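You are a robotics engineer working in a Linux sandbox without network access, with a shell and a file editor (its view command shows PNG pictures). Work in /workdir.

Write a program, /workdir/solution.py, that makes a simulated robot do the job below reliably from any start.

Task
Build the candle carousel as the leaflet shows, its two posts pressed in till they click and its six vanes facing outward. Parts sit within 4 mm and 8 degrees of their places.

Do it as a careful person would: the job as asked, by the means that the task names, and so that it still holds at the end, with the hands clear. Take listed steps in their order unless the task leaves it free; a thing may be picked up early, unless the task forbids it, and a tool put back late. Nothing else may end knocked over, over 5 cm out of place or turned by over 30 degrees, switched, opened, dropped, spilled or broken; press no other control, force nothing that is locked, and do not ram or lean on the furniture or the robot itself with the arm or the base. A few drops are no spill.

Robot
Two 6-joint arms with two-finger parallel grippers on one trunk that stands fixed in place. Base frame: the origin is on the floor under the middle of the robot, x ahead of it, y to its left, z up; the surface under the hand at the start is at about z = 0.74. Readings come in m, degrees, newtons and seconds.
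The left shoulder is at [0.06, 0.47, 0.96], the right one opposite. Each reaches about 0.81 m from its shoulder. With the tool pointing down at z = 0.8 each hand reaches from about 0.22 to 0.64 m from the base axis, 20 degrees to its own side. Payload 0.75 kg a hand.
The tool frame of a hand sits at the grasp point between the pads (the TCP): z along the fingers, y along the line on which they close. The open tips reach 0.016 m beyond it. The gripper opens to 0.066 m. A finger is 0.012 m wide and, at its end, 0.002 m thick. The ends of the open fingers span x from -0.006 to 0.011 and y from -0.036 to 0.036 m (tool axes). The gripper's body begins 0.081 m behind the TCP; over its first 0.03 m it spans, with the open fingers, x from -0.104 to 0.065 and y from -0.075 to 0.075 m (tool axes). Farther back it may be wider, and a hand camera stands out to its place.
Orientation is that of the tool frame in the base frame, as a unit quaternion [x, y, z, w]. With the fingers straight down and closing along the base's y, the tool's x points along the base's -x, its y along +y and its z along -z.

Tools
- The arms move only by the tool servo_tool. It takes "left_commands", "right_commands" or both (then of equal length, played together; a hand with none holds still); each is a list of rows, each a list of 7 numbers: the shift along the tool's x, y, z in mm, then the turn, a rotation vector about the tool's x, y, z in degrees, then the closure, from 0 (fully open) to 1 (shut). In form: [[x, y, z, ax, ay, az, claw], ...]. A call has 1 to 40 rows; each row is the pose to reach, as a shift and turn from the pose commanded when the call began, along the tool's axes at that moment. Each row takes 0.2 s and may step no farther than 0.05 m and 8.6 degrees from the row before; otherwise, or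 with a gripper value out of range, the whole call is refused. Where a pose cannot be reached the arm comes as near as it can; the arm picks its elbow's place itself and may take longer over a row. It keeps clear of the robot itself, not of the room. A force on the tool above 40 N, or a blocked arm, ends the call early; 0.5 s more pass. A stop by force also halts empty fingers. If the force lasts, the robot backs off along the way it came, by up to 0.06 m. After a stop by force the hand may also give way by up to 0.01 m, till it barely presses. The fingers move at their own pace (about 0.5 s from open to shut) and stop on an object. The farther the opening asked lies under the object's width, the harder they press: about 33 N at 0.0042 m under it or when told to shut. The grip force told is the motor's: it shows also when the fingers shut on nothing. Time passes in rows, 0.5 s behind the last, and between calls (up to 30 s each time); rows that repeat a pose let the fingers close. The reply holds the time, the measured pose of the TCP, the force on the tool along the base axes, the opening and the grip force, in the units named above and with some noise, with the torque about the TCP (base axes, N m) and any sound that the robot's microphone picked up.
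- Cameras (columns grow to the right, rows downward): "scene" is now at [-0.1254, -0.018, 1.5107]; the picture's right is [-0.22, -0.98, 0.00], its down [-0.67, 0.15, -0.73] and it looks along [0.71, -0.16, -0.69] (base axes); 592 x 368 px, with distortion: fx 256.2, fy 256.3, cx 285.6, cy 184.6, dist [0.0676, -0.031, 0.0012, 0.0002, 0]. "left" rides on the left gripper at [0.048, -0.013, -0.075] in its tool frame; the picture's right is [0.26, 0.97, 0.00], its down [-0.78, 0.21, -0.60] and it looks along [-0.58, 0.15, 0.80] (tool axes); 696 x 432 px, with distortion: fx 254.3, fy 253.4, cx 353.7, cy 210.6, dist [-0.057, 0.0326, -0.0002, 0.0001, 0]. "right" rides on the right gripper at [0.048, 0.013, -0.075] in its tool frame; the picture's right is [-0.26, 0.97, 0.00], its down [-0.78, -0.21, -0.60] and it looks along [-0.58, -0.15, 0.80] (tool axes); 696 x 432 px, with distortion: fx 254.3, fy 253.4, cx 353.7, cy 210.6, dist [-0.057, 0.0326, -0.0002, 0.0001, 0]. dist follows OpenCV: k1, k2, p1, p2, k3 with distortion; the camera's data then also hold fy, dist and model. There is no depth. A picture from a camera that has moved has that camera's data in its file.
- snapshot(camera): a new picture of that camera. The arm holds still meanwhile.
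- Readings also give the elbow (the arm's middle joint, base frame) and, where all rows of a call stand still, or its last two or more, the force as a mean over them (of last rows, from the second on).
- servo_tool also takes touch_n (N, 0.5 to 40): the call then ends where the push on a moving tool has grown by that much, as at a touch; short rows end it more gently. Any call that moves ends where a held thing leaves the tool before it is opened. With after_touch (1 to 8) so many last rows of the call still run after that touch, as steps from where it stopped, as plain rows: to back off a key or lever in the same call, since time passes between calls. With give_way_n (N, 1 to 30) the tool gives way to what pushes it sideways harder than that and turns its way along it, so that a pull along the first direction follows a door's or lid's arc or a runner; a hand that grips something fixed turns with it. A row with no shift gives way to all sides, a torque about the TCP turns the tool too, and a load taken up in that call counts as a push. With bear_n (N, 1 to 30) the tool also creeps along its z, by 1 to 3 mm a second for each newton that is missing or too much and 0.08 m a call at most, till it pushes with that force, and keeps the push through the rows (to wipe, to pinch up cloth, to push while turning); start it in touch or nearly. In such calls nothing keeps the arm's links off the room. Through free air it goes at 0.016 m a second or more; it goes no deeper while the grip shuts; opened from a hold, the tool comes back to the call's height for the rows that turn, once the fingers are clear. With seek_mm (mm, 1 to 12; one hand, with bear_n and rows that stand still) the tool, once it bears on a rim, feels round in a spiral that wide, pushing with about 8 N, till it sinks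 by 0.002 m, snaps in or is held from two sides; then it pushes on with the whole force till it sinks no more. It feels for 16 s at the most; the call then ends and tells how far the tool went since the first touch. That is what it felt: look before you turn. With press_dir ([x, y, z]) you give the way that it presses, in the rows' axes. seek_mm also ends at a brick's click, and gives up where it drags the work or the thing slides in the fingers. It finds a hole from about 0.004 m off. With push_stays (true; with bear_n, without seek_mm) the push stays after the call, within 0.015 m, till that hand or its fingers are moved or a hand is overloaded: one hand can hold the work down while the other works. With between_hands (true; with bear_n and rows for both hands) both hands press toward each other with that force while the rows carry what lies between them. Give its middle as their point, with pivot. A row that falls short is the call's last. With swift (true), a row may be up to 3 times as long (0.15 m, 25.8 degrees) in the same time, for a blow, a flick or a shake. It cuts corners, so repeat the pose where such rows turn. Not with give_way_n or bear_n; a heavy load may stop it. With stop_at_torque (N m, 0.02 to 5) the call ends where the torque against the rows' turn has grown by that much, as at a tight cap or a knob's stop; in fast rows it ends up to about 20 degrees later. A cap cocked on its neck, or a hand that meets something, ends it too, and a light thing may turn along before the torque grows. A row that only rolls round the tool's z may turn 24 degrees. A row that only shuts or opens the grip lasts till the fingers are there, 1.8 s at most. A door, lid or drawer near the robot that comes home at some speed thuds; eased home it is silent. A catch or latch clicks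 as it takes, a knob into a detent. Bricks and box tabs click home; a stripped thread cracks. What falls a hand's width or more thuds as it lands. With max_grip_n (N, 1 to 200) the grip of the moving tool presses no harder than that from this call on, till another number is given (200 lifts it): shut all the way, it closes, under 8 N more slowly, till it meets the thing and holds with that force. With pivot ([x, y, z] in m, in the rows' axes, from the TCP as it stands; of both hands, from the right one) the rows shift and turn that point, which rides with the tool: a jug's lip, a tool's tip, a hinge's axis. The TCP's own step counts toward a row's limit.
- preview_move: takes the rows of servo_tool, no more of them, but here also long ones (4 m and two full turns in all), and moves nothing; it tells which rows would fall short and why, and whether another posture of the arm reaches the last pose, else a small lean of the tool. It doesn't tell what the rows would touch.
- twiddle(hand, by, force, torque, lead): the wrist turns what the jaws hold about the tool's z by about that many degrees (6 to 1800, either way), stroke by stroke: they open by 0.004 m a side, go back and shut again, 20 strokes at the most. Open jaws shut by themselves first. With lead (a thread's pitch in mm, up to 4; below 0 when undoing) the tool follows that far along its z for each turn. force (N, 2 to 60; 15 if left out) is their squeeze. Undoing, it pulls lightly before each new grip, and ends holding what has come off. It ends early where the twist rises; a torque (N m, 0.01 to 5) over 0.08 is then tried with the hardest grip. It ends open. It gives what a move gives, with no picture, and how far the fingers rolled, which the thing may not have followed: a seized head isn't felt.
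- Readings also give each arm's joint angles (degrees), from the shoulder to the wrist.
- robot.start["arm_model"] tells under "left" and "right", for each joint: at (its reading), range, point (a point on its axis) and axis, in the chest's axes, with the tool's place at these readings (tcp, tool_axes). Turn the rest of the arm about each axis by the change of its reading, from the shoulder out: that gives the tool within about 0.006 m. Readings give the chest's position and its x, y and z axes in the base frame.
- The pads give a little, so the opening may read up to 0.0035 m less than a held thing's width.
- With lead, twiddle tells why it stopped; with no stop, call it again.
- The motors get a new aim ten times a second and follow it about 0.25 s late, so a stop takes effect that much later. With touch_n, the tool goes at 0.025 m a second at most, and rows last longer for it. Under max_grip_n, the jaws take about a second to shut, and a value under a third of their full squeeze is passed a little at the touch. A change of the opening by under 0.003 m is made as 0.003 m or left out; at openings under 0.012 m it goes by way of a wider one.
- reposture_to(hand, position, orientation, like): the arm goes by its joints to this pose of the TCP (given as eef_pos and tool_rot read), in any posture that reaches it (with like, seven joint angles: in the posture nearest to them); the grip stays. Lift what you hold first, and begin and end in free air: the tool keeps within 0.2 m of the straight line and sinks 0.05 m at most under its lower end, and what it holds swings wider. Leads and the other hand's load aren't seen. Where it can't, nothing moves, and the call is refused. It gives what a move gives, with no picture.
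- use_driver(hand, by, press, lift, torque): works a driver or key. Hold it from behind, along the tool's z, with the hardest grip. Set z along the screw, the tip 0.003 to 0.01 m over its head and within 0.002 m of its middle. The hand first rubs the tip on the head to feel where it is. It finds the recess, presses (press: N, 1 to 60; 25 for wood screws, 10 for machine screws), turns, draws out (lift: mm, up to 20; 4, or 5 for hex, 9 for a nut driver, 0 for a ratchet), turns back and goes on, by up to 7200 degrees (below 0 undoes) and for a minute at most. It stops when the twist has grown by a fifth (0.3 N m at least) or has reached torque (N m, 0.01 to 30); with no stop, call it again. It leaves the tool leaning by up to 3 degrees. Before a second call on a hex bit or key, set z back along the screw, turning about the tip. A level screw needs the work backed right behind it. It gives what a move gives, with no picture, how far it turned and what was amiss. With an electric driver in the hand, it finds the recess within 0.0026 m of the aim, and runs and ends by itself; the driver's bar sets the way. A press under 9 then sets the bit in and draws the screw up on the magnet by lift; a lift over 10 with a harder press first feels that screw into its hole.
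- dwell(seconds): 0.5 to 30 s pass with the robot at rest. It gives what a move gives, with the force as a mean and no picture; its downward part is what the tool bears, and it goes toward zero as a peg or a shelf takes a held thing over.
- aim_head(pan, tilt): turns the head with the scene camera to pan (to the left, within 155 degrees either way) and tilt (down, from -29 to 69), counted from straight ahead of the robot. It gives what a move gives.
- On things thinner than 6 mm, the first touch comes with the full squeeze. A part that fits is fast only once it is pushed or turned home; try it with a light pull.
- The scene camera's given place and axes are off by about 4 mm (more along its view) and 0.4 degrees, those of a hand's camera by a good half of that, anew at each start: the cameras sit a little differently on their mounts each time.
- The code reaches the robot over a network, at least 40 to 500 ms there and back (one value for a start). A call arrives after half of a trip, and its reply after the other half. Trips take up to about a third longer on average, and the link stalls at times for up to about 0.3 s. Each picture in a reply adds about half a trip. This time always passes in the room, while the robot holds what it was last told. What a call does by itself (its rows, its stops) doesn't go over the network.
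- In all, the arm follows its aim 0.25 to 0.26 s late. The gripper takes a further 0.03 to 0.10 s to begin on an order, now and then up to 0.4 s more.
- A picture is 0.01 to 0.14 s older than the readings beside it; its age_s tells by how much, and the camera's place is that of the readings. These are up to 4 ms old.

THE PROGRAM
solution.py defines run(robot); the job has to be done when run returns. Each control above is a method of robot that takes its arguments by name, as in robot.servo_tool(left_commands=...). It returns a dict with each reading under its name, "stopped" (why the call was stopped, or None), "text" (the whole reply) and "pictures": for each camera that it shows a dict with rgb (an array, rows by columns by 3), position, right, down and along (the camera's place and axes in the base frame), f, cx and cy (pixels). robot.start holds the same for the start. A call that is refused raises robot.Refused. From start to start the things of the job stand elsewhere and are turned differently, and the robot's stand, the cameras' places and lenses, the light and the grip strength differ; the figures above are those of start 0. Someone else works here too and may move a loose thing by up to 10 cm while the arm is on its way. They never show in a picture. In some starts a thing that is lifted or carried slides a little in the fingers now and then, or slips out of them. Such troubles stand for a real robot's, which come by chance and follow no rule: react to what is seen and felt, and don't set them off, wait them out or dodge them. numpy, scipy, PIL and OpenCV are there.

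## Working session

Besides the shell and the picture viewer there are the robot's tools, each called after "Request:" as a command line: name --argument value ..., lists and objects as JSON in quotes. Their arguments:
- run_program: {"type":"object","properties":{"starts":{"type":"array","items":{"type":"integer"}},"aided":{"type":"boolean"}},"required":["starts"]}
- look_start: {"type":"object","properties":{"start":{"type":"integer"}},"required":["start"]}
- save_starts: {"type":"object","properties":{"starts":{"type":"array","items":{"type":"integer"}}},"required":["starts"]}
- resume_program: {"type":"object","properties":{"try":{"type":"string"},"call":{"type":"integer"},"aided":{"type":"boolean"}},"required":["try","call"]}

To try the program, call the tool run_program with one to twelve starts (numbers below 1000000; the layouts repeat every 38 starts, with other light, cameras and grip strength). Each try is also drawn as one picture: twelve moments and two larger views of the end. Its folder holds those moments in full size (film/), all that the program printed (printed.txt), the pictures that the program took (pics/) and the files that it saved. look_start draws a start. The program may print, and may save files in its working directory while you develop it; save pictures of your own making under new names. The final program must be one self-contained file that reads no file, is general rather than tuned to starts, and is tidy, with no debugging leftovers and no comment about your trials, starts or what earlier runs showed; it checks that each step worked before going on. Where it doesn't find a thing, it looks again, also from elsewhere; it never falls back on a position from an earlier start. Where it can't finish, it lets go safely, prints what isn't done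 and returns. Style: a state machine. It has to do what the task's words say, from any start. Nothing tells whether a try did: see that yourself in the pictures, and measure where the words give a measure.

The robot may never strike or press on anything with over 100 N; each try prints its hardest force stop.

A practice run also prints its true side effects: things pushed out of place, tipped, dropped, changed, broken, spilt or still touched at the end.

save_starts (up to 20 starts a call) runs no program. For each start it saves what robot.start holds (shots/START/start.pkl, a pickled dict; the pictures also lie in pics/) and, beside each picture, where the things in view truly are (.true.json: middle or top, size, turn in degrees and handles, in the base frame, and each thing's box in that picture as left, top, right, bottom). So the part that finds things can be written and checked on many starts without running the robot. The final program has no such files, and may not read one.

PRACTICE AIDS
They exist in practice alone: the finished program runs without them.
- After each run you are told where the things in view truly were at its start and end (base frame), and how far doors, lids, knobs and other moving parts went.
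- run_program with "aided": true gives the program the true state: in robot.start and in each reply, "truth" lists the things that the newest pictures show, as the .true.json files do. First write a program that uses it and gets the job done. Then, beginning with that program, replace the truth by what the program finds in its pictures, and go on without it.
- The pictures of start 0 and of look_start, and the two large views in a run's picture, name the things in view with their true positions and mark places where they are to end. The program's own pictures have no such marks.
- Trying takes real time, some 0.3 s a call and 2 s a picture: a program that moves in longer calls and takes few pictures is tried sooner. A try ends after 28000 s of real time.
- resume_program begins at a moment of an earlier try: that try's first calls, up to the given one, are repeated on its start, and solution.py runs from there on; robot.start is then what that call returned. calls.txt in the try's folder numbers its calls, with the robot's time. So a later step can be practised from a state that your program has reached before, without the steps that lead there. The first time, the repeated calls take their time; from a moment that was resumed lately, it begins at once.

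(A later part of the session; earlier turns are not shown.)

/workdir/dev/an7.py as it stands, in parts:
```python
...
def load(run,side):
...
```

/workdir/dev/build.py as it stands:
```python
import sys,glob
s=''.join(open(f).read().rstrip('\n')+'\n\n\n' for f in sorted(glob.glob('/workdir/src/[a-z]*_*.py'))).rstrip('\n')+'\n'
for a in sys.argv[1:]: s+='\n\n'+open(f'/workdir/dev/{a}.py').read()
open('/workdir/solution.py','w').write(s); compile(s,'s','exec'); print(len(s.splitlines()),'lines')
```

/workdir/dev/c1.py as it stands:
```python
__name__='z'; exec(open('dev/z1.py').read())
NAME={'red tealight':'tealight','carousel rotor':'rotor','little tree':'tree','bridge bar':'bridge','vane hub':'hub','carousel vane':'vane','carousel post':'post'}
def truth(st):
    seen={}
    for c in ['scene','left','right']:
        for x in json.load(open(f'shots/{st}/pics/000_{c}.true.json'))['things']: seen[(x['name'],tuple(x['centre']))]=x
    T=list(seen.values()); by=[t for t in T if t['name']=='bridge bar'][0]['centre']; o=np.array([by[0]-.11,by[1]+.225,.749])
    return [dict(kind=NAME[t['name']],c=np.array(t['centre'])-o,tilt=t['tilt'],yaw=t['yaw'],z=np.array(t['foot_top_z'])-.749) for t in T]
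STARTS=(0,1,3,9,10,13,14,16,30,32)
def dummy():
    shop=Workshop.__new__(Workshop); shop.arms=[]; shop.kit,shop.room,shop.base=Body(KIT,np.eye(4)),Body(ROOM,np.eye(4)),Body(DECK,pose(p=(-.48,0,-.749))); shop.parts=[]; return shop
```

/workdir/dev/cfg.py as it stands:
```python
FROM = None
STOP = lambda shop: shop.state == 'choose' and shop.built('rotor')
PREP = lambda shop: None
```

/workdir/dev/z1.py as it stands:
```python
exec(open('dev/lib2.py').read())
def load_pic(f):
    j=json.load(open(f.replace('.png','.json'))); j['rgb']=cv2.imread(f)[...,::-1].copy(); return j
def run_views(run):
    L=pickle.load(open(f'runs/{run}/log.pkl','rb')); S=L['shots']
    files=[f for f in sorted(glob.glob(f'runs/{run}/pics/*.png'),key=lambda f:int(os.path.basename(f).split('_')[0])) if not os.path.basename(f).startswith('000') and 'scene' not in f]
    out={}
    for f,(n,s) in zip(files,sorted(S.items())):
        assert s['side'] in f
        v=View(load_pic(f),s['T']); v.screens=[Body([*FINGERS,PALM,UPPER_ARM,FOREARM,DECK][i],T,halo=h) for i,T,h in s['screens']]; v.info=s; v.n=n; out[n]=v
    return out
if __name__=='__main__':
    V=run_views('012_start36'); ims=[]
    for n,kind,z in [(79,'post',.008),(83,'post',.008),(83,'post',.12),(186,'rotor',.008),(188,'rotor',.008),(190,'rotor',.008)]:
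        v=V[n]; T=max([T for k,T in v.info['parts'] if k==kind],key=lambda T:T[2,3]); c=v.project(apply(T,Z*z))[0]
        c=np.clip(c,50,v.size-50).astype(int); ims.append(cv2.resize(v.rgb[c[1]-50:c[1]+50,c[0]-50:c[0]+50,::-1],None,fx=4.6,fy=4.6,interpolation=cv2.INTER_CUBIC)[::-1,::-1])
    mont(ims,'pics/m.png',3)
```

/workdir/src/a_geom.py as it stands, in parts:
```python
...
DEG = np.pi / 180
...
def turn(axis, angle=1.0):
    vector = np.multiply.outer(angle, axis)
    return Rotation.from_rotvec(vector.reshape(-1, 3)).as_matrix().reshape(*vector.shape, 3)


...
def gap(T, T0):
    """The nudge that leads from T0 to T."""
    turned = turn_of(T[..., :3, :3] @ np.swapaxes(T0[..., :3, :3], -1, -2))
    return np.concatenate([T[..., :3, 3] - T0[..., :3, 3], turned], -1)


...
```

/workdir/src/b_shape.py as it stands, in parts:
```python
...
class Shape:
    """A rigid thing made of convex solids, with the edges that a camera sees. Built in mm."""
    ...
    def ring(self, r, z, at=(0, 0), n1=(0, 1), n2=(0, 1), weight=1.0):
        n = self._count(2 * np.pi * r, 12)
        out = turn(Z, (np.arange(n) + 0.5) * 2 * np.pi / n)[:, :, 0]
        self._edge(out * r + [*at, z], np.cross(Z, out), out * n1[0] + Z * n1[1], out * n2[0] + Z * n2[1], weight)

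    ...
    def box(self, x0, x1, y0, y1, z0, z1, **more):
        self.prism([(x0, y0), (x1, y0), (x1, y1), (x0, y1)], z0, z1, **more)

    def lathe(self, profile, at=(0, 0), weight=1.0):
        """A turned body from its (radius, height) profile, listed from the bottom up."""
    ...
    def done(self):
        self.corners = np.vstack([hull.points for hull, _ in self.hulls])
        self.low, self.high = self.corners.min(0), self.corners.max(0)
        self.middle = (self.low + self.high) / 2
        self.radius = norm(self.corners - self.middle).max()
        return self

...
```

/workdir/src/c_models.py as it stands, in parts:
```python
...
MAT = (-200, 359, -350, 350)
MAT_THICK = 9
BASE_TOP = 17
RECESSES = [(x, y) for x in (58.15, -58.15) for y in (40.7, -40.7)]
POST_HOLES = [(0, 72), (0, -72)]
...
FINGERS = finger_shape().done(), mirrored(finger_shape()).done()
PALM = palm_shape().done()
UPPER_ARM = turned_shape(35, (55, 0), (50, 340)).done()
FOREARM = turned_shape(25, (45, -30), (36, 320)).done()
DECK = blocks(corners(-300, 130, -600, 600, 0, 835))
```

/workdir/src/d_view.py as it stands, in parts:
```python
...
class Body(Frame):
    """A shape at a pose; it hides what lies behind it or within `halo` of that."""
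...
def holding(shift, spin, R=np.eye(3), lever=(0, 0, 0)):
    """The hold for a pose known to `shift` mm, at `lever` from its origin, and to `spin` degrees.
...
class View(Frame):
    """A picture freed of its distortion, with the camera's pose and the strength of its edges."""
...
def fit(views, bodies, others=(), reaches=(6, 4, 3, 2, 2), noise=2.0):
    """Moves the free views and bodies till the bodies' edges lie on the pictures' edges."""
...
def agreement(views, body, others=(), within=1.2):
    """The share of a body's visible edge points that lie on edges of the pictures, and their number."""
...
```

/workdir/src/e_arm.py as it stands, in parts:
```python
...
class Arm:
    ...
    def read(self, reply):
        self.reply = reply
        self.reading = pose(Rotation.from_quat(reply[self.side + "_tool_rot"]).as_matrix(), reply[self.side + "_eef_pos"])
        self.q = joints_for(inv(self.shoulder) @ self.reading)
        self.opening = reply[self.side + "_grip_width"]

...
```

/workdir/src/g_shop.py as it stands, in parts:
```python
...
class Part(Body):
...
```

Request:
run_program --starts '[0,3]'

```text
start 0: the program ran to its end; ended at 699 s after 480 calls; force stops 0; side effects: carousel post is still touched; picture: runs/020_start0/film.png
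truly, at the start (base frame, m): red tealight middle [0.34, -0.117, 0.757], turned -122.0 degrees; red tealight middle [0.314, 0.007, 0.757], turned -6.0 degrees; red tealight middle [0.34, 0.222, 0.757], turned -90.0 degrees; red tealight middle [0.338, 0.283, 0.757], turned -96.0 degrees; carousel rotor middle [0.492, 0.284, 0.829], turned 26.0 degrees; little tree middle [0.58, 0.157, 0.784], turned -90.0 degrees; little tree middle [0.58, 0.107, 0.784], turned -90.0 degrees; bridge bar middle [0.59, -0.283, 0.765], turned -90.0 degrees; vane hub middle [0.439, 0.127, 0.768], turned 90.0 degrees; carousel vane middle [0.371, -0.208, 0.767], turned 0.0 degrees; carousel vane middle [0.29, -0.362, 0.754], turned 102.0 degrees; carousel vane middle [0.396, -0.378, 0.761], turned -104.0 degrees; carousel vane middle [0.309, -0.053, 0.754], turned -177.0 degrees; carousel vane middle [0.525, -0.261, 0.761], turned -34.0 degrees; carousel vane middle [0.464, -0.375, 0.761], turned 135.0 degrees; carousel post middle [0.58, 0.262, 0.817], turned -90.0 degrees
truly, at the end (base frame, m): red tealight middle [0.422, -0.017, 0.77], turned -113.0 degrees; red tealight middle [0.429, -0.099, 0.77], turned -13.0 degrees; red tealight middle [0.536, -0.005, 0.77], turned 160.0 degrees; red tealight middle [0.545, -0.086, 0.77], turned -134.0 degrees; carousel rotor middle [0.492, 0.284, 0.829], turned 26.0 degrees; little tree middle [0.58, 0.157, 0.784], turned -90.0 degrees; little tree middle [0.58, 0.107, 0.784], turned -90.0 degrees; bridge bar middle [0.59, -0.283, 0.765], turned -90.0 degrees; vane hub middle [0.439, 0.127, 0.768], turned 90.0 degrees; carousel vane middle [0.372, -0.208, 0.767], turned 0.0 degrees; carousel vane middle [0.288, -0.362, 0.755], turned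 102.0 degrees; carousel vane middle [0.396, -0.378, 0.761], turned -104.0 degrees; carousel vane middle [0.308, -0.053, 0.754], turned -178.0 degrees; carousel vane middle [0.525, -0.261, 0.761], turned -34.0 degrees; carousel vane middle [0.464, -0.375, 0.761], turned 135.0 degrees; carousel post middle [0.48, -0.131, 0.831], turned 6.0 degrees
 [-142.98  161.93  135.83] [-27.05  40.27  81.11 -78.48 106.82 -59.57] [ 77.04  37.93  76.67 -70.08  41.27  96.55]
  holds 0.66 0.014 [  3.54   6.91 104.73] [ 0.5   0.86 -0.07]
  sees post [ 2.22 -1.02 -1.15  0.45 -1.82  0.1 ] 0.73 106
  at 0.012 [ 1.94 -1.84 -0.39 -0.17 -0.03 -0.39]
  at 0.012 [ 0.35  1.59 -0.38  0.17 -0.2   0.04]
  at 0 [-1.78 -1.2   0.28  0.19  0.43  0.29]
  sees post [-0.41  0.08 -0.14 -0.09  0.55  0.02] 0.73 99
  closed 0.014 [-0.77 -0.15  1.97  0.06 -0.14  0.23]
  holds 0.57 0.014 [-3.56 -2.42 33.76] [-0.61 -0.61 -0.51]
== deliver n=431 t=647.2 cpu=154
deliver 1.634 inf
== build_in n=431 t=647.2 cpu=154
  above left [-0.22 -0.64 -0.75  0.01  0.63 -0.09] 0.660
  peck 0 3.000 [-0.46  1.67  2.73] bias [0. 0. 0.] [ 0.26 -0.01 -0.08  0.06  0.22 -0.09] 0.650 [-5.8, -7.9, 2.7] 
  peck 1 3.000 [ 0.8  -0.75  3.26] bias [ 0.32 -1.17  0.16] [-0.01  0.03  0.02 -0.01 -0.09  0.02] 0.640 [-5.0, -7.9, 2.4] 
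  peck 2 -3.500 [-0.2  -2.85  0.65] bias [-0.24 -0.64  0.01] [-0.08 -0.02  0.26  0.09 -0.07 -0.13] 0.660 [-6.0, -8.7, 7.6] 
  peck 3 -3.500 [-1.   -0.28  0.75] bias [-0.1   1.35 -2.48] [ 0.15 -0.12 -0.3   0.07  0.29 -0.13] 0.640 [-6.7, -9.0, 8.6] 
  peck 4 -3.500 [-0.33 -1.14  0.79] bias [ 0.6   1.55 -5.03] [-0.12 -0.27 -0.02  0.09  0.25 -0.19] 0.650 [-6.5, -9.7, 11.7] 
  peck 5 -3.500 [ 0.44 -0.74  0.52] bias [ 0.83  2.35 -6.  ] [-0.09 -0.13 -0.23  0.12  0.39 -0.22] 0.620 [-7.6, -10.0, 12.8] 
  peck 6 -3.500 [0.53 0.2  0.64] bias [ 0.65  2.65 -6.  ] [ 0.38 -0.19 -0.33  0.19  0.7  -0.35] 0.620 [-7.3, -10.8, 12.7] 
  peck 7 -3.500 [0.1  0.3  0.61] bias [ 0.28  2.51 -6.  ] [-0.07 -0.1  -0.27 -0.03  0.42  0.05] 0.640 [-6.8, -8.7, 12.4] 
  peck 8 -3.500 [-0.14 -0.07  0.59] bias [ 0.21  2.3  -6.  ] [-0.01 -0.05 -0.32 -0.    0.33 -0.  ] 0.620 [-7.3, -8.7, 11.8] 
  peck 9 -3.500 [ 0.99 -0.64  0.74] bias [ 0.27  2.32 -6.  ] [ 0.11  0.15 -0.32  0.03  0.53 -0.02] 0.640 [-8.2, -10.7, 13.3] 
  peck 10 -3.500 [ 0.89 -0.6   0.77] bias [-0.42  2.77 -6.  ] [-0.14  0.12  0.01 -0.05  0.17  0.11] 0.660 [-7.2, -8.7, 11.1] 
  peck 11 -3.500 [-0.02  0.73  0.7 ] bias [-1.05  3.19 -6.  ] [ 0.29 -0.14 -0.22  0.06  0.47 -0.13] 0.620 [-7.0, -10.0, 12.6] 
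  peck 12 -3.500 [ 0.38 -0.22  0.58] bias [-1.03  2.68 -6.  ] [ 0.07  0.54 -0.53 -0.26  0.94  0.56] 0.640 [-7.6, -8.2, 12.3] 
  peck 13 -3.500 [-0.1  -0.18  0.68] bias [-1.19  2.77 -6.  ] [ 0.45  0.01 -0.7  -0.07  1.32  0.17] 0.640 [-6.9, -8.2, 12.6] 
build_in: a post does not find its way in
== None n=480 t=698.3 cpu=159

start 3: the program ran to its end; ended at 641 s after 456 calls; force stops 0; side effects: none; picture: runs/020_start3/film.png
truly, at the start (base frame, m): red tealight middle [0.326, -0.09, 0.757], turned 85.0 degrees; red tealight middle [0.323, 0.116, 0.757], turned -141.0 degrees; red tealight middle [0.42, 0.106, 0.757], turned -95.0 degrees; red tealight middle [0.321, -0.026, 0.757], turned -140.0 degrees; carousel rotor middle [0.472, 0.234, 0.814], turned -33.0 degrees; little tree middle [0.58, 0.057, 0.784], turned -90.0 degrees; little tree middle [0.58, 0.007, 0.784], turned -90.0 degrees; bridge bar middle [0.59, -0.383, 0.765], turned -90.0 degrees; vane hub middle [0.495, 0.017, 0.768], turned -90.0 degrees; carousel vane middle [0.392, -0.33, 0.761], turned 123.0 degrees; carousel vane middle [0.341, -0.222, 0.761], turned -128.0 degrees; carousel vane middle [0.322, -0.383, 0.764], turned -64.0 degrees; carousel vane middle [0.689, -0.439, 0.761], turned -71.0 degrees; carousel vane middle [0.332, -0.507, 0.755], turned 33.0 degrees; carousel vane middle [0.513, -0.462, 0.761], turned -143.0 degrees; carousel post middle [0.58, 0.162, 0.817], turned -90.0 degrees
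truly, at the end (base frame, m): red tealight middle [0.541, -0.199, 0.77], turned 53.0 degrees; red tealight middle [0.54, -0.118, 0.77], turned -168.0 degrees; red tealight middle [0.424, -0.202, 0.77], turned 101.0 degrees; red tealight middle [0.424, -0.12, 0.77], turned -160.0 degrees; carousel rotor middle [0.483, -0.157, 0.833], turned -24.0 degrees; little tree middle [0.58, 0.057, 0.784], turned -90.0 degrees; little tree middle [0.58, 0.007, 0.784], turned -90.0 degrees; bridge bar middle [0.59, -0.383, 0.765], turned -90.0 degrees; vane hub middle [0.495, 0.017, 0.768], turned -90.0 degrees; carousel vane middle [0.392, -0.33, 0.761], turned 123.0 degrees; carousel vane middle [0.341, -0.222, 0.761], turned -128.0 degrees; carousel vane middle [0.323, -0.383, 0.764], turned -64.0 degrees; carousel vane middle [0.331, -0.507, 0.755], turned 31.0 degrees; carousel vane middle [0.513, -0.462, 0.761], turned -143.0 degrees; carousel post middle [0.483, -0.232, 0.819], turned -105.0 degrees; carousel post middle [0.481, -0.088, 0.819], turned -118.0 degrees
.17 -0.09 -0.81  0.01] 0.78 91
  at 0.012 [ 0.02  0.31 -1.29 -0.39  0.26  0.1 ]
  at 0 [-0.13  0.14  0.09  0.23  0.18 -0.11]
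  sees post [-0.48 -0.03  0.71 -0.08 -0.05  0.  ] 0.77 118
  closed 0.006 [ 0.34 -0.28 -1.41  0.3   0.23 -0.12]
  bear 8 [ 0.32 -1.09  0.18  0.22  0.09 -0.01] [5.0, 3.4, 7.6]
  bear 16 [-0.07 -1.69 -0.    0.08  0.17 -0.01] [0.3, 1.0, 12.8]
   [397] servo_tool: heard: snap
  bear 24 [-0.88 -1.82 -3.18 -0.06  0.26  0.1 ] [5.5, 2.8, 15.7]
  rests [-0.35 -0.55 -0.14  0.04 -0.18  0.  ] 0.81 103 [  2.44 -73.25   7.86] [-0.62 -0.15 57.29]
== choose n=401 t=562.2 cpu=138
== fetch n=401 t=562.2 cpu=138
fetch rotor left [4.06  inf] [ -9.06 359.68  -8.71] [ 5.2 -0.  47. ] [ 0.87 -0.   -0.5 ] [ 0.11  0.58 -0.81]
  sees rotor [ 0.54 -0.36 -0.9   0.04 -0.05  0.19] 0.63 111
  at 0.012 [-0.55  0.06 -1.54  0.15 -0.11 -0.08]
  at 0 [ 0.38 -1.04  0.54 -0.24 -0.14 -0.17]
  sees rotor [-0.35 -0.27  0.52  0.09  1.28  3.17] 0.69 95
  closed 0.013 [-0.04 -0.23 -0.33 -0.17 -1.12 -3.22]
  holds 0.58 0.013 [ 5.37 -0.33 46.47] [ 0.86  0.01 -0.5 ]
== deliver n=412 t=578.5 cpu=139
deliver inf 3.648
meet 1.018 [-169.8    56.79   56.2 ] [-72.37  43.25  71.04  39.22  42.16  97.04] [39.74 44.53 62.88 30.93 98.72 62.72]
  holds 0.69 0.013 [ 5.89 -0.34 46.1 ] [ 0.86  0.01 -0.51]
  sees rotor [-1.   -0.29  0.49 -0.58  0.19 -1.03] 0.64 78
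  at 0.012 [ 0.61 -0.47  0.2   0.12 -0.16  0.14]
  at 0 [-0.39 -0.2   1.06 -0.02  0.11 -0.06]
  sees rotor [ 0.63 -0.03 -0.19  0.39 -0.32  0.17] 0.63 93
  closed 0.013 [-0.55  0.31  0.64 -0.37  0.43 -0.13]
  holds 0.66 0.013 [-3.18 -0.44 79.9 ] [-0.35 -0.   -0.94]
== deliver n=429 t=608.4 cpu=141
deliver 0.137 inf
== build_in n=429 t=608.4 cpu=141
  above left [-0.87 -0.36 -0.08  0.12  0.07  0.01] 0.700
  peck 0 3.000 [ 0.42 -1.06  4.52] bias [0. 0. 0.] [-0.06 -0.13 -0.7   0.2  -0.19 -0.08] 0.740 [3.0, 2.7, 0.9] 
  peck 1 3.000 [ 0.96 -0.89  5.86] bias [-0.29  0.74 -0.91] [ 0.07  0.11  0.05 -0.08  0.06 -0.04] 0.730 [1.4, 0.5, 1.8] 
  peck 2 -3.500 [-1.05 -0.64 -5.11] bias [-0.96  1.36 -2.63] [ 0.07 -0.36 -0.34  0.23 -0.02  0.2 ] 0.670 [3.8, 3.8, 1.8] 
  push [-1.14 -1.03  1.69] [-1.66  0.03  0.02] [ 3.24  0.86  1.19 -0.45  2.1  -0.3 ] 0.600 [-6.8, -5.8, -0.2]
  push [-1.02 -1.04  0.54] [-1.36  0.59 -0.5 ] [ 2.59  0.8   0.98 -0.81  1.61  0.03] 0.550 [10.1, 8.3, 0.6]
  rests [-0.13 -1.12 -0.7  -1.29 -0.07  0.17] 0.63 229 [ 1.34 -1.6   3.35] [ 0.4   2.52 57.24]
  seated [-1.6  -1.34  0.35  0.39  2.52 -0.3 ]
== choose n=456 t=640.4 cpu=145
```

```bash
cd /workdir; export OMP_NUM_THREADS=1
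cat > dev/b1.py <<'EOF'
exec(open('dev/c1.py').read())
s=Shape(5); s.lathe([(0, 0), (96.3, 0), (96.3, BASE_TOP), (0, BASE_TOP)])
for radius, holes in ((20.2, RECESSES), (3.9, POST_HOLES), (2.9, [(0, 0)])):
    for at in holes: s.ring(radius, BASE_TOP, at)
s.done(); k=Shape(5)
for x in (-140, -25): k.box(x - 12.1, x + 12.1, -305, -125, 0, 15.6)
k.box(84.1, 116.3, 140, 345, 0, 15.5); k.box(-35, 25, 250, 330, 0, 17.6); k.step=10; k.box(*MAT, -MAT_THICK, 0); k.box(0, 3, -210, 210, 0, 300, R=turn(Y, 30 * DEG), p=(156.9, 0, 5.5)); k.done()
run=sys.argv[1]; L=pickle.load(open(f'runs/{run}/log.pkl','rb')); S=L['shots']
files=[f for f in sorted(glob.glob(f'runs/{run}/pics/*.png'),key=lambda f:int(os.path.basename(f).split('_')[0])) if not os.path.basename(f).startswith('000') and 'scene' not in f]
print(len(files),len(S)); T=np.eye(4); last=np.zeros(6)
for f,(n,i) in zip(files,sorted(S.items())):
    v=View(load_pic(f),i['T'],holding(3,.6)); v.screens=[Body([*FINGERS,PALM,UPPER_ARM,FOREARM,DECK][j],t,halo=h) for j,t,h in i['screens']]
    b=Body(s,T,holding((3,3,.01),(.01,.01,3))); P=[Part(*p) for p in i['parts']]
    fit([v],[b,Body(k,np.eye(4))],P,(8,6,4,3,2,2)); sd=np.sqrt(np.diag(b.spread))/U
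    if sd[:2].max()<.9 and sd[5]<.7 and agreement([v],b,P)[0]>.55:
        T=b.T; d=gap(T,np.eye(4))/U
        if np.abs(d-last).max()>.9: print(n,i['side'],d[[0,1,5]],sd[[0,1,5]]); last=d
EOF
python dev/b1.py 020_start0 > /tmp/o1 & python dev/b1.py 020_start3; wait; cat /tmp/o1; grep "==" runs/020_start0/printed.txt | cut -c4-24 | tr '\n' ' '
```

```text
182 182
43 right [0.37 1.29 0.15] [0.74 0.81 0.47]
68 right [-0.15  0.06  0.01] [0.85 0.9  0.28]
185 left [2.02 0.15 0.05] [0.39 0.64 0.28]
205 right [ 2.39  1.48 -0.08] [0.81 0.64 0.43]
211 right [2.3  1.43 1.03] [0.8  0.62 0.58]
219 right [1.09 1.07 0.21] [0.83 0.66 0.34]
239 left [1.09 0.15 0.01] [0.63 0.86 0.44]
299 left [ 1.42 -1.   -0.07] [0.71 0.84 0.5 ]
308 right [ 0.78 -2.82 -0.04] [0.63 0.67 0.51]
368 right [ 0.21 -1.75  0.3 ] [0.81 0.88 0.51]
380 right [ 1.02 -0.14  0.96] [0.87 0.84 0.6 ]
384 right [ 1.69 -1.39  0.68] [0.52 0.66 0.47]
389 right [ 1.91 -0.16  1.26] [0.42 0.63 0.43]
415 left [ 1.33 -1.55  0.58] [0.67 0.76 0.64]
216 216
9 left [ 0.5  -1.17 -0.05] [0.56 0.75 0.61]
11 left [ 0.29 -2.11  0.22] [0.57 0.86 0.65]
15 left [ 1.1  -0.65 -0.11] [0.67 0.68 0.63]
17 left [-0.01 -0.66  0.23] [0.65 0.85 0.39]
39 right [0.07 0.69 0.1 ] [0.54 0.72 0.6 ]
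74 right [-0.21 -0.38  0.05] [0.34 0.4  0.34]
92 right [0.7  0.8  0.16] [0.39 0.51 0.39]
127 left [-0.15 -0.62  0.33] [0.55 0.75 0.29]
207 left [-1.52 -0.41  0.46] [0.41 0.68 0.31]
240 left [1.03 5.64 4.92] [0.45 0.55 0.49]
437 left [2.64 3.71 5.84] [0.5  0.76 0.51]
438 right [2.78 5.39 4.54] [0.66 0.63 0.59]
440 left [2.6  4.05 5.69] [0.51 0.79 0.53]
441 right [2.7  5.16 4.92] [0.76 0.7  0.67]
446 left [2.7  4.01 5.87] [0.53 0.84 0.58]
447 right [2.8  5.19 4.81] [0.74 0.71 0.67]
449 left [2.63 4.25 5.8 ] [0.53 0.81 0.57]
450 right [2.7  5.29 4.78] [0.75 0.71 0.7 ]
452 left [2.67 4.24 5.81] [0.52 0.84 0.57]
take_stock n=4 t=7.0  choose n=43 t=89.1 cp fetch n=43 t=89.1 cpu deliver n=53 t=135.9  choose n=60 t=144.2 c fetch n=60 t=144.2 cp deliver n=70 t=159.2  build_in n=70 t=159.2 choose n=86 t=177.7 c fetch n=86 t=177.7 cp deliver n=96 t=192.8  build_in n=96 t=192.8 choose n=112 t=212.7  fetch n=112 t=212.7 c deliver n=123 t=232.8 build_in n=123 t=232. choose n=139 t=257.8  fetch n=139 t=257.8 c deliver n=149 t=273.1 choose n=156 t=283.7  fetch n=156 t=283.7 c deliver n=167 t=303.4 build_in n=167 t=303. choose n=185 t=325.4  fetch n=185 t=325.4 c deliver n=197 t=349.4 build_in n=197 t=349. choose n=224 t=380.4  click n=224 t=380.4 c choose n=240 t=403.3  fetch n=240 t=403.3 c deliver n=250 t=417.7 build_in n=250 t=417. mend n=299 t=481.5 cp choose n=303 t=486.2  deliver n=303 t=486.2 build_in n=303 t=486. mend n=353 t=539.2 cp choose n=357 t=544.0  deliver n=357 t=544.0 build_in n=357 t=544. mend n=407 t=597.8 cp choose n=411 t=602.5  deliver n=411 t=602.5 deliver n=431 t=647.2 build_in n=431 t=647. None n=480 t=698.3 cp 
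```

```bash
cd /workdir; sed -n 3,75p runs/020_start0/printed.txt | cut -c1-170
```

```text
== choose n=43 t=89.1 cpu=97
== fetch n=43 t=89.1 cpu=97
fetch tealight right [0.58  inf 0.62  inf 0.5  0.16 0.36 0.16] [-165.7    65.06   -0.64] [0. 0. 7.] [ 0.  0. -1.] [-0.   -0.04 -1.  ]
  sees tealight [-0.42  0.98 -0.47  0.9  -0.31  0.  ] 0.84 38
  at 0.012 [ 0.36  0.85 -0.95 -0.17  0.28 -0.18]
  at 0 [ 0.53  0.24 -0.51 -0.03 -0.05 -0.07]
  sees tealight [ 0.12  0.48  0.01  0.83  1.07 -0.02] 0.78 38
  closed 0.037 [-0.39 -1.76 -4.47 -0.95 -1.17  0.08]
  holds 0.71 0.037 [ 0.92 -1.05  2.64] [-0.01  0.01 -1.  ]
== deliver n=53 t=135.9 cpu=100
deliver inf inf
  holds 0.69 0.037 [ 0.9  -0.99  2.51] [-0.01  0.01 -1.  ]
  rests [-0.36  0.25 -0.5   0.85 -0.78 -0.01] 0.85 39 [-154.91   60.11   -1.38] [-0.64 -0.85 57.29]
== choose n=60 t=144.2 cpu=101
== fetch n=60 t=144.2 cpu=101
fetch tealight right [0.58  inf 0.62  inf 0.5  0.16 0.36 0.16] [-154.91   60.11   -1.38] [0. 0. 7.] [ 0.  0. -1.] [ 0.01  0.01 -1.  ]
  sees tealight [ 0.25  0.29 -0.33  0.49 -0.49 -0.  ] 0.87 36
  at 0.012 [ 0.82  0.92  0.72  0.33 -0.02 -0.26]
  at 0 [-1.48 -0.39 -0.36 -0.36  0.24  0.42]
  sees tealight [ 0.25  0.26  0.13 -0.1   0.61  0.01] 0.82 38
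  closed 0.037 [-2.14 -0.4  -0.58 -0.31 -0.52  0.4 ]
  holds 0.74 0.037 [ 0.6  -0.69  6.47] [-0.02  0.04 -1.  ]
== deliver n=70 t=159.2 cpu=104
deliver 0.369 inf
== build_in n=70 t=159.2 cpu=104
  above right [ 0.18 -0.18 -0.09  0.19  0.91  0.02] 0.740
  peck 0 3.000 [ 0.49 -0.75  2.13] bias [0. 0. 0.] [ 0.08 -0.12  0.12 -0.    0.37  0.02] 0.760 [0.6, -0.1, 2.2] 
  peck 1 -3.500 [ 0.55 -0.4  -1.52] bias [-0.34  0.53  0.52] [-0.04 -0.1   0.01  0.    0.32  0.02] 0.750 [-1.5, -1.8, 4.8] 
    coax [ 0.46  0.   -5.  ] [ 0.33 -0.04 -0.01 -0.14 -0.84  0.02] 0.870 [-1.3, -2.1, 5.1]
  push [ 0.44  0.04 -1.28] [ 0.18  0.04 -0.01] [-0.2  -0.02 -0.08 -0.08 -0.17  0.01] 0.870 [-7.1, -7.6, 3.2]
  rests [-0.58  0.16  2.2   0.79 -1.62 -0.01] 0.87 37 [-58.48 -40.98  14.28] [-1.65 -1.08 57.26]
  seated [ 0.18 -0.39  1.28  1.87  0.62 -0.18]
== choose n=86 t=177.7 cpu=105
== fetch n=86 t=177.7 cpu=105
fetch tealight right [0.58  inf 0.62  inf 0.5  0.16] [-139.61  -59.12   -0.49] [0. 0. 7.] [ 0.  0. -1.] [ 0.02 -0.02 -1.  ]
  sees tealight [-0.51 -0.01  1.66  1.04 -0.08  0.02] 0.62 52
  at 0.012 [-0.42 -0.14 -0.16 -0.17  0.19 -0.36]
  at 0 [ 0.46 -0.64  0.48  0.28  0.01 -0.13]
  sees tealight [ 0.08 -0.04 -0.3  -0.02 -0.02  0.  ] 0.58 54
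  closed 0.037 [ 0.47 -0.79  0.59  0.19 -0.02  0.28]
  holds 0.57 0.037 [ 0.93 -0.14  8.58] [-0.03  0.01 -1.  ]
== deliver n=96 t=192.8 cpu=108
deliver 0.006 inf
== build_in n=96 t=192.8 cpu=108
  above right [-0.73  0.08  0.7  -0.41 -0.99  0.01] 0.740
  peck 0 3.000 [1.08 0.39 0.34] bias [0. 0. 0.] [-0.71  0.11  0.93  0.03 -0.55 -0.03] 0.720 [-1.0, -1.4, 2.8] 
  peck 1 3.000 [ 0.48 -0.07  2.31] bias [-0.43 -0.15  0.  ] [ 0.45  0.   -0.03  0.22  2.46 -0.04] 0.770 [2.7, 2.8, 3.2] 
  peck 2 -3.500 [ 0.5  -1.34 -4.83] bias [-0.77 -0.1   0.41] [ 0.11 -0.07 -0.38 -0.14  1.5   0.05] 0.710 [-4.1, -4.9, 2.8] 
  push [-0.23 -0.47 -1.49] [-0.18  0.23  0.18] [ 0.03  0.04 -0.04 -0.2   0.16  0.02] 0.770 [9.0, 11.7, -2.0]
  rests [-0.22 -0.06 -0.53 -1.24 -0.75  0.  ] 0.85 35 [-57.99  40.47  11.13] [-0.85  1.37 57.27]
  seated [ 0.19  0.21 -1.87  1.18 -1.11 -0.04]
== choose n=112 t=212.7 cpu=109
== fetch n=112 t=212.7 cpu=109
fetch tealight left [1.59  inf 1.62  inf] [-140.35  280.06   -0.07] [0.43 0.25 9.13] [ 0.43  0.25 -0.87] [ 0.18  0.44 -0.88]
  sees tealight [-0.42  1.2   0.22 -0.53  0.67 -0.01] 0.47 56
  at 0.012 [ 0.55 -0.76 -0.88  0.21  0.05  0.24]
  at 0 [ 0.33 -0.24 -0.21 -0.22  0.11  0.11]
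  sees tealight [ 0.15  0.88 -0.21  0.78 -0.11 -0.01] 0.66 56
  closed 0.037 [ 0.23 -0.41 -0.03 -0.82  0.2   0.03]
  holds 0.73 0.037 [ 0.68 -0.17  8.72] [ 0.42  0.23 -0.88]
== deliver n=123 t=232.8 cpu=110
deliver 0.467 inf
== build_in n=123 t=232.8 cpu=110
  above left [ 0.26  0.15  0.18 -0.06  0.96 -0.  ] 0.790
  peck 0 3.000 [-2.76 -0.15  0.37] bias [0. 0. 0.] [ 0.33  0.06  0.06  0.05  1.51 -0.06] 0.800 [-5.1, 5.0, 3.3] 
  peck 1 3.000 [-2.09  0.05 -0.5 ] bias [1.1  0.06 0.  ] [ 0.55  0.01  0.14  0.02  0.42 -0.02] 0.720 [-1.4, 1.3, 2.0] 
  peck 2 -3.500 [ 0.25  0.49 -4.49] bias [1.94 0.04 0.  ] [ 0.16  0.16 -0.2  -0.03  0.15 -0.03] 0.800 [-4.6, 5.4, 3.8] 
  push [-0.09 -0.13 -0.51] [-0.01 -0.   -0.21] [-0.    0.1   0.02  0.01 -0.04 -0.02] 0.830 [10.4, -10.2, -1.6]
  rests [-0.01 -0.13 -0.85 -0.11  0.06 -0.  ] 0.81 35 [57.12 41.45 11.97] [ 0.13  0.03 57.3 ]
  seated [-0.99 -0.8  -1.03 -0.13  0.   -0.24]
== choose n=139 t=257.8 cpu=111
== fetch n=139 t=257.8 cpu=111
fetch tealight left [40. inf] [-142.28  340.8    -0.08] [0. 0. 7.] [ 0.  0. -1.] [-0.01  0.03 -1.  ]
```

```bash
cd /workdir; wc -l src/*.py dev/*.py | tail -80
```

```text
    86 src/a_geom.py
   152 src/b_shape.py
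   163 src/c_models.py
   215 src/d_view.py
   174 src/dd_find.py
   217 src/e_arm.py
   181 src/f_plan.py
   260 src/g_shop.py
   258 src/h_hands.py
   270 src/i_job.py
    12 dev/an1.py
    26 dev/an2.py
    27 dev/an3.py
    35 dev/an4.py
    20 dev/an5.py
    16 dev/an6.py
    37 dev/an7.py
    15 dev/an8.py
    17 dev/an9.py
    17 dev/b1.py
    74 dev/ba.py
    24 dev/base0.py
     4 dev/build.py
    11 dev/c1.py
    20 dev/c2.py
    12 dev/c3.py
    12 dev/c4.py
    12 dev/c5.py
     8 dev/c6.py
     7 dev/c7.py
     3 dev/cfg.py
    35 dev/e1.py
    25 dev/e2.py
    13 dev/e3.py
    28 dev/e4.py
    14 dev/e5.py
    17 dev/e6.py
    11 dev/e7.py
    17 dev/g1.py
     9 dev/g2.py
    12 dev/g3.py
     8 dev/g4.py
    18 dev/g5.py
    11 dev/go.py
    27 dev/gr1.py
    22 dev/gr2.py
    64 dev/kin0.py
    11 dev/lf.py
    31 dev/lib.py
    14 dev/lib2.py
    55 dev/models0.py
    16 dev/mont.py
    14 dev/plot.py
    20 dev/rect0.py
    51 dev/sf.py
     7 dev/sf1.py
    12 dev/sf2.py
    13 dev/sf3.py
    14 dev/show.py
    54 dev/spy.py
     6 dev/t1.py
    32 dev/t2.py
     5 dev/t3.py
    96 dev/x.py
    17 dev/z1.py
     9 dev/z2.py
    12 dev/z3.py
     7 dev/z4.py
  3212 total
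```

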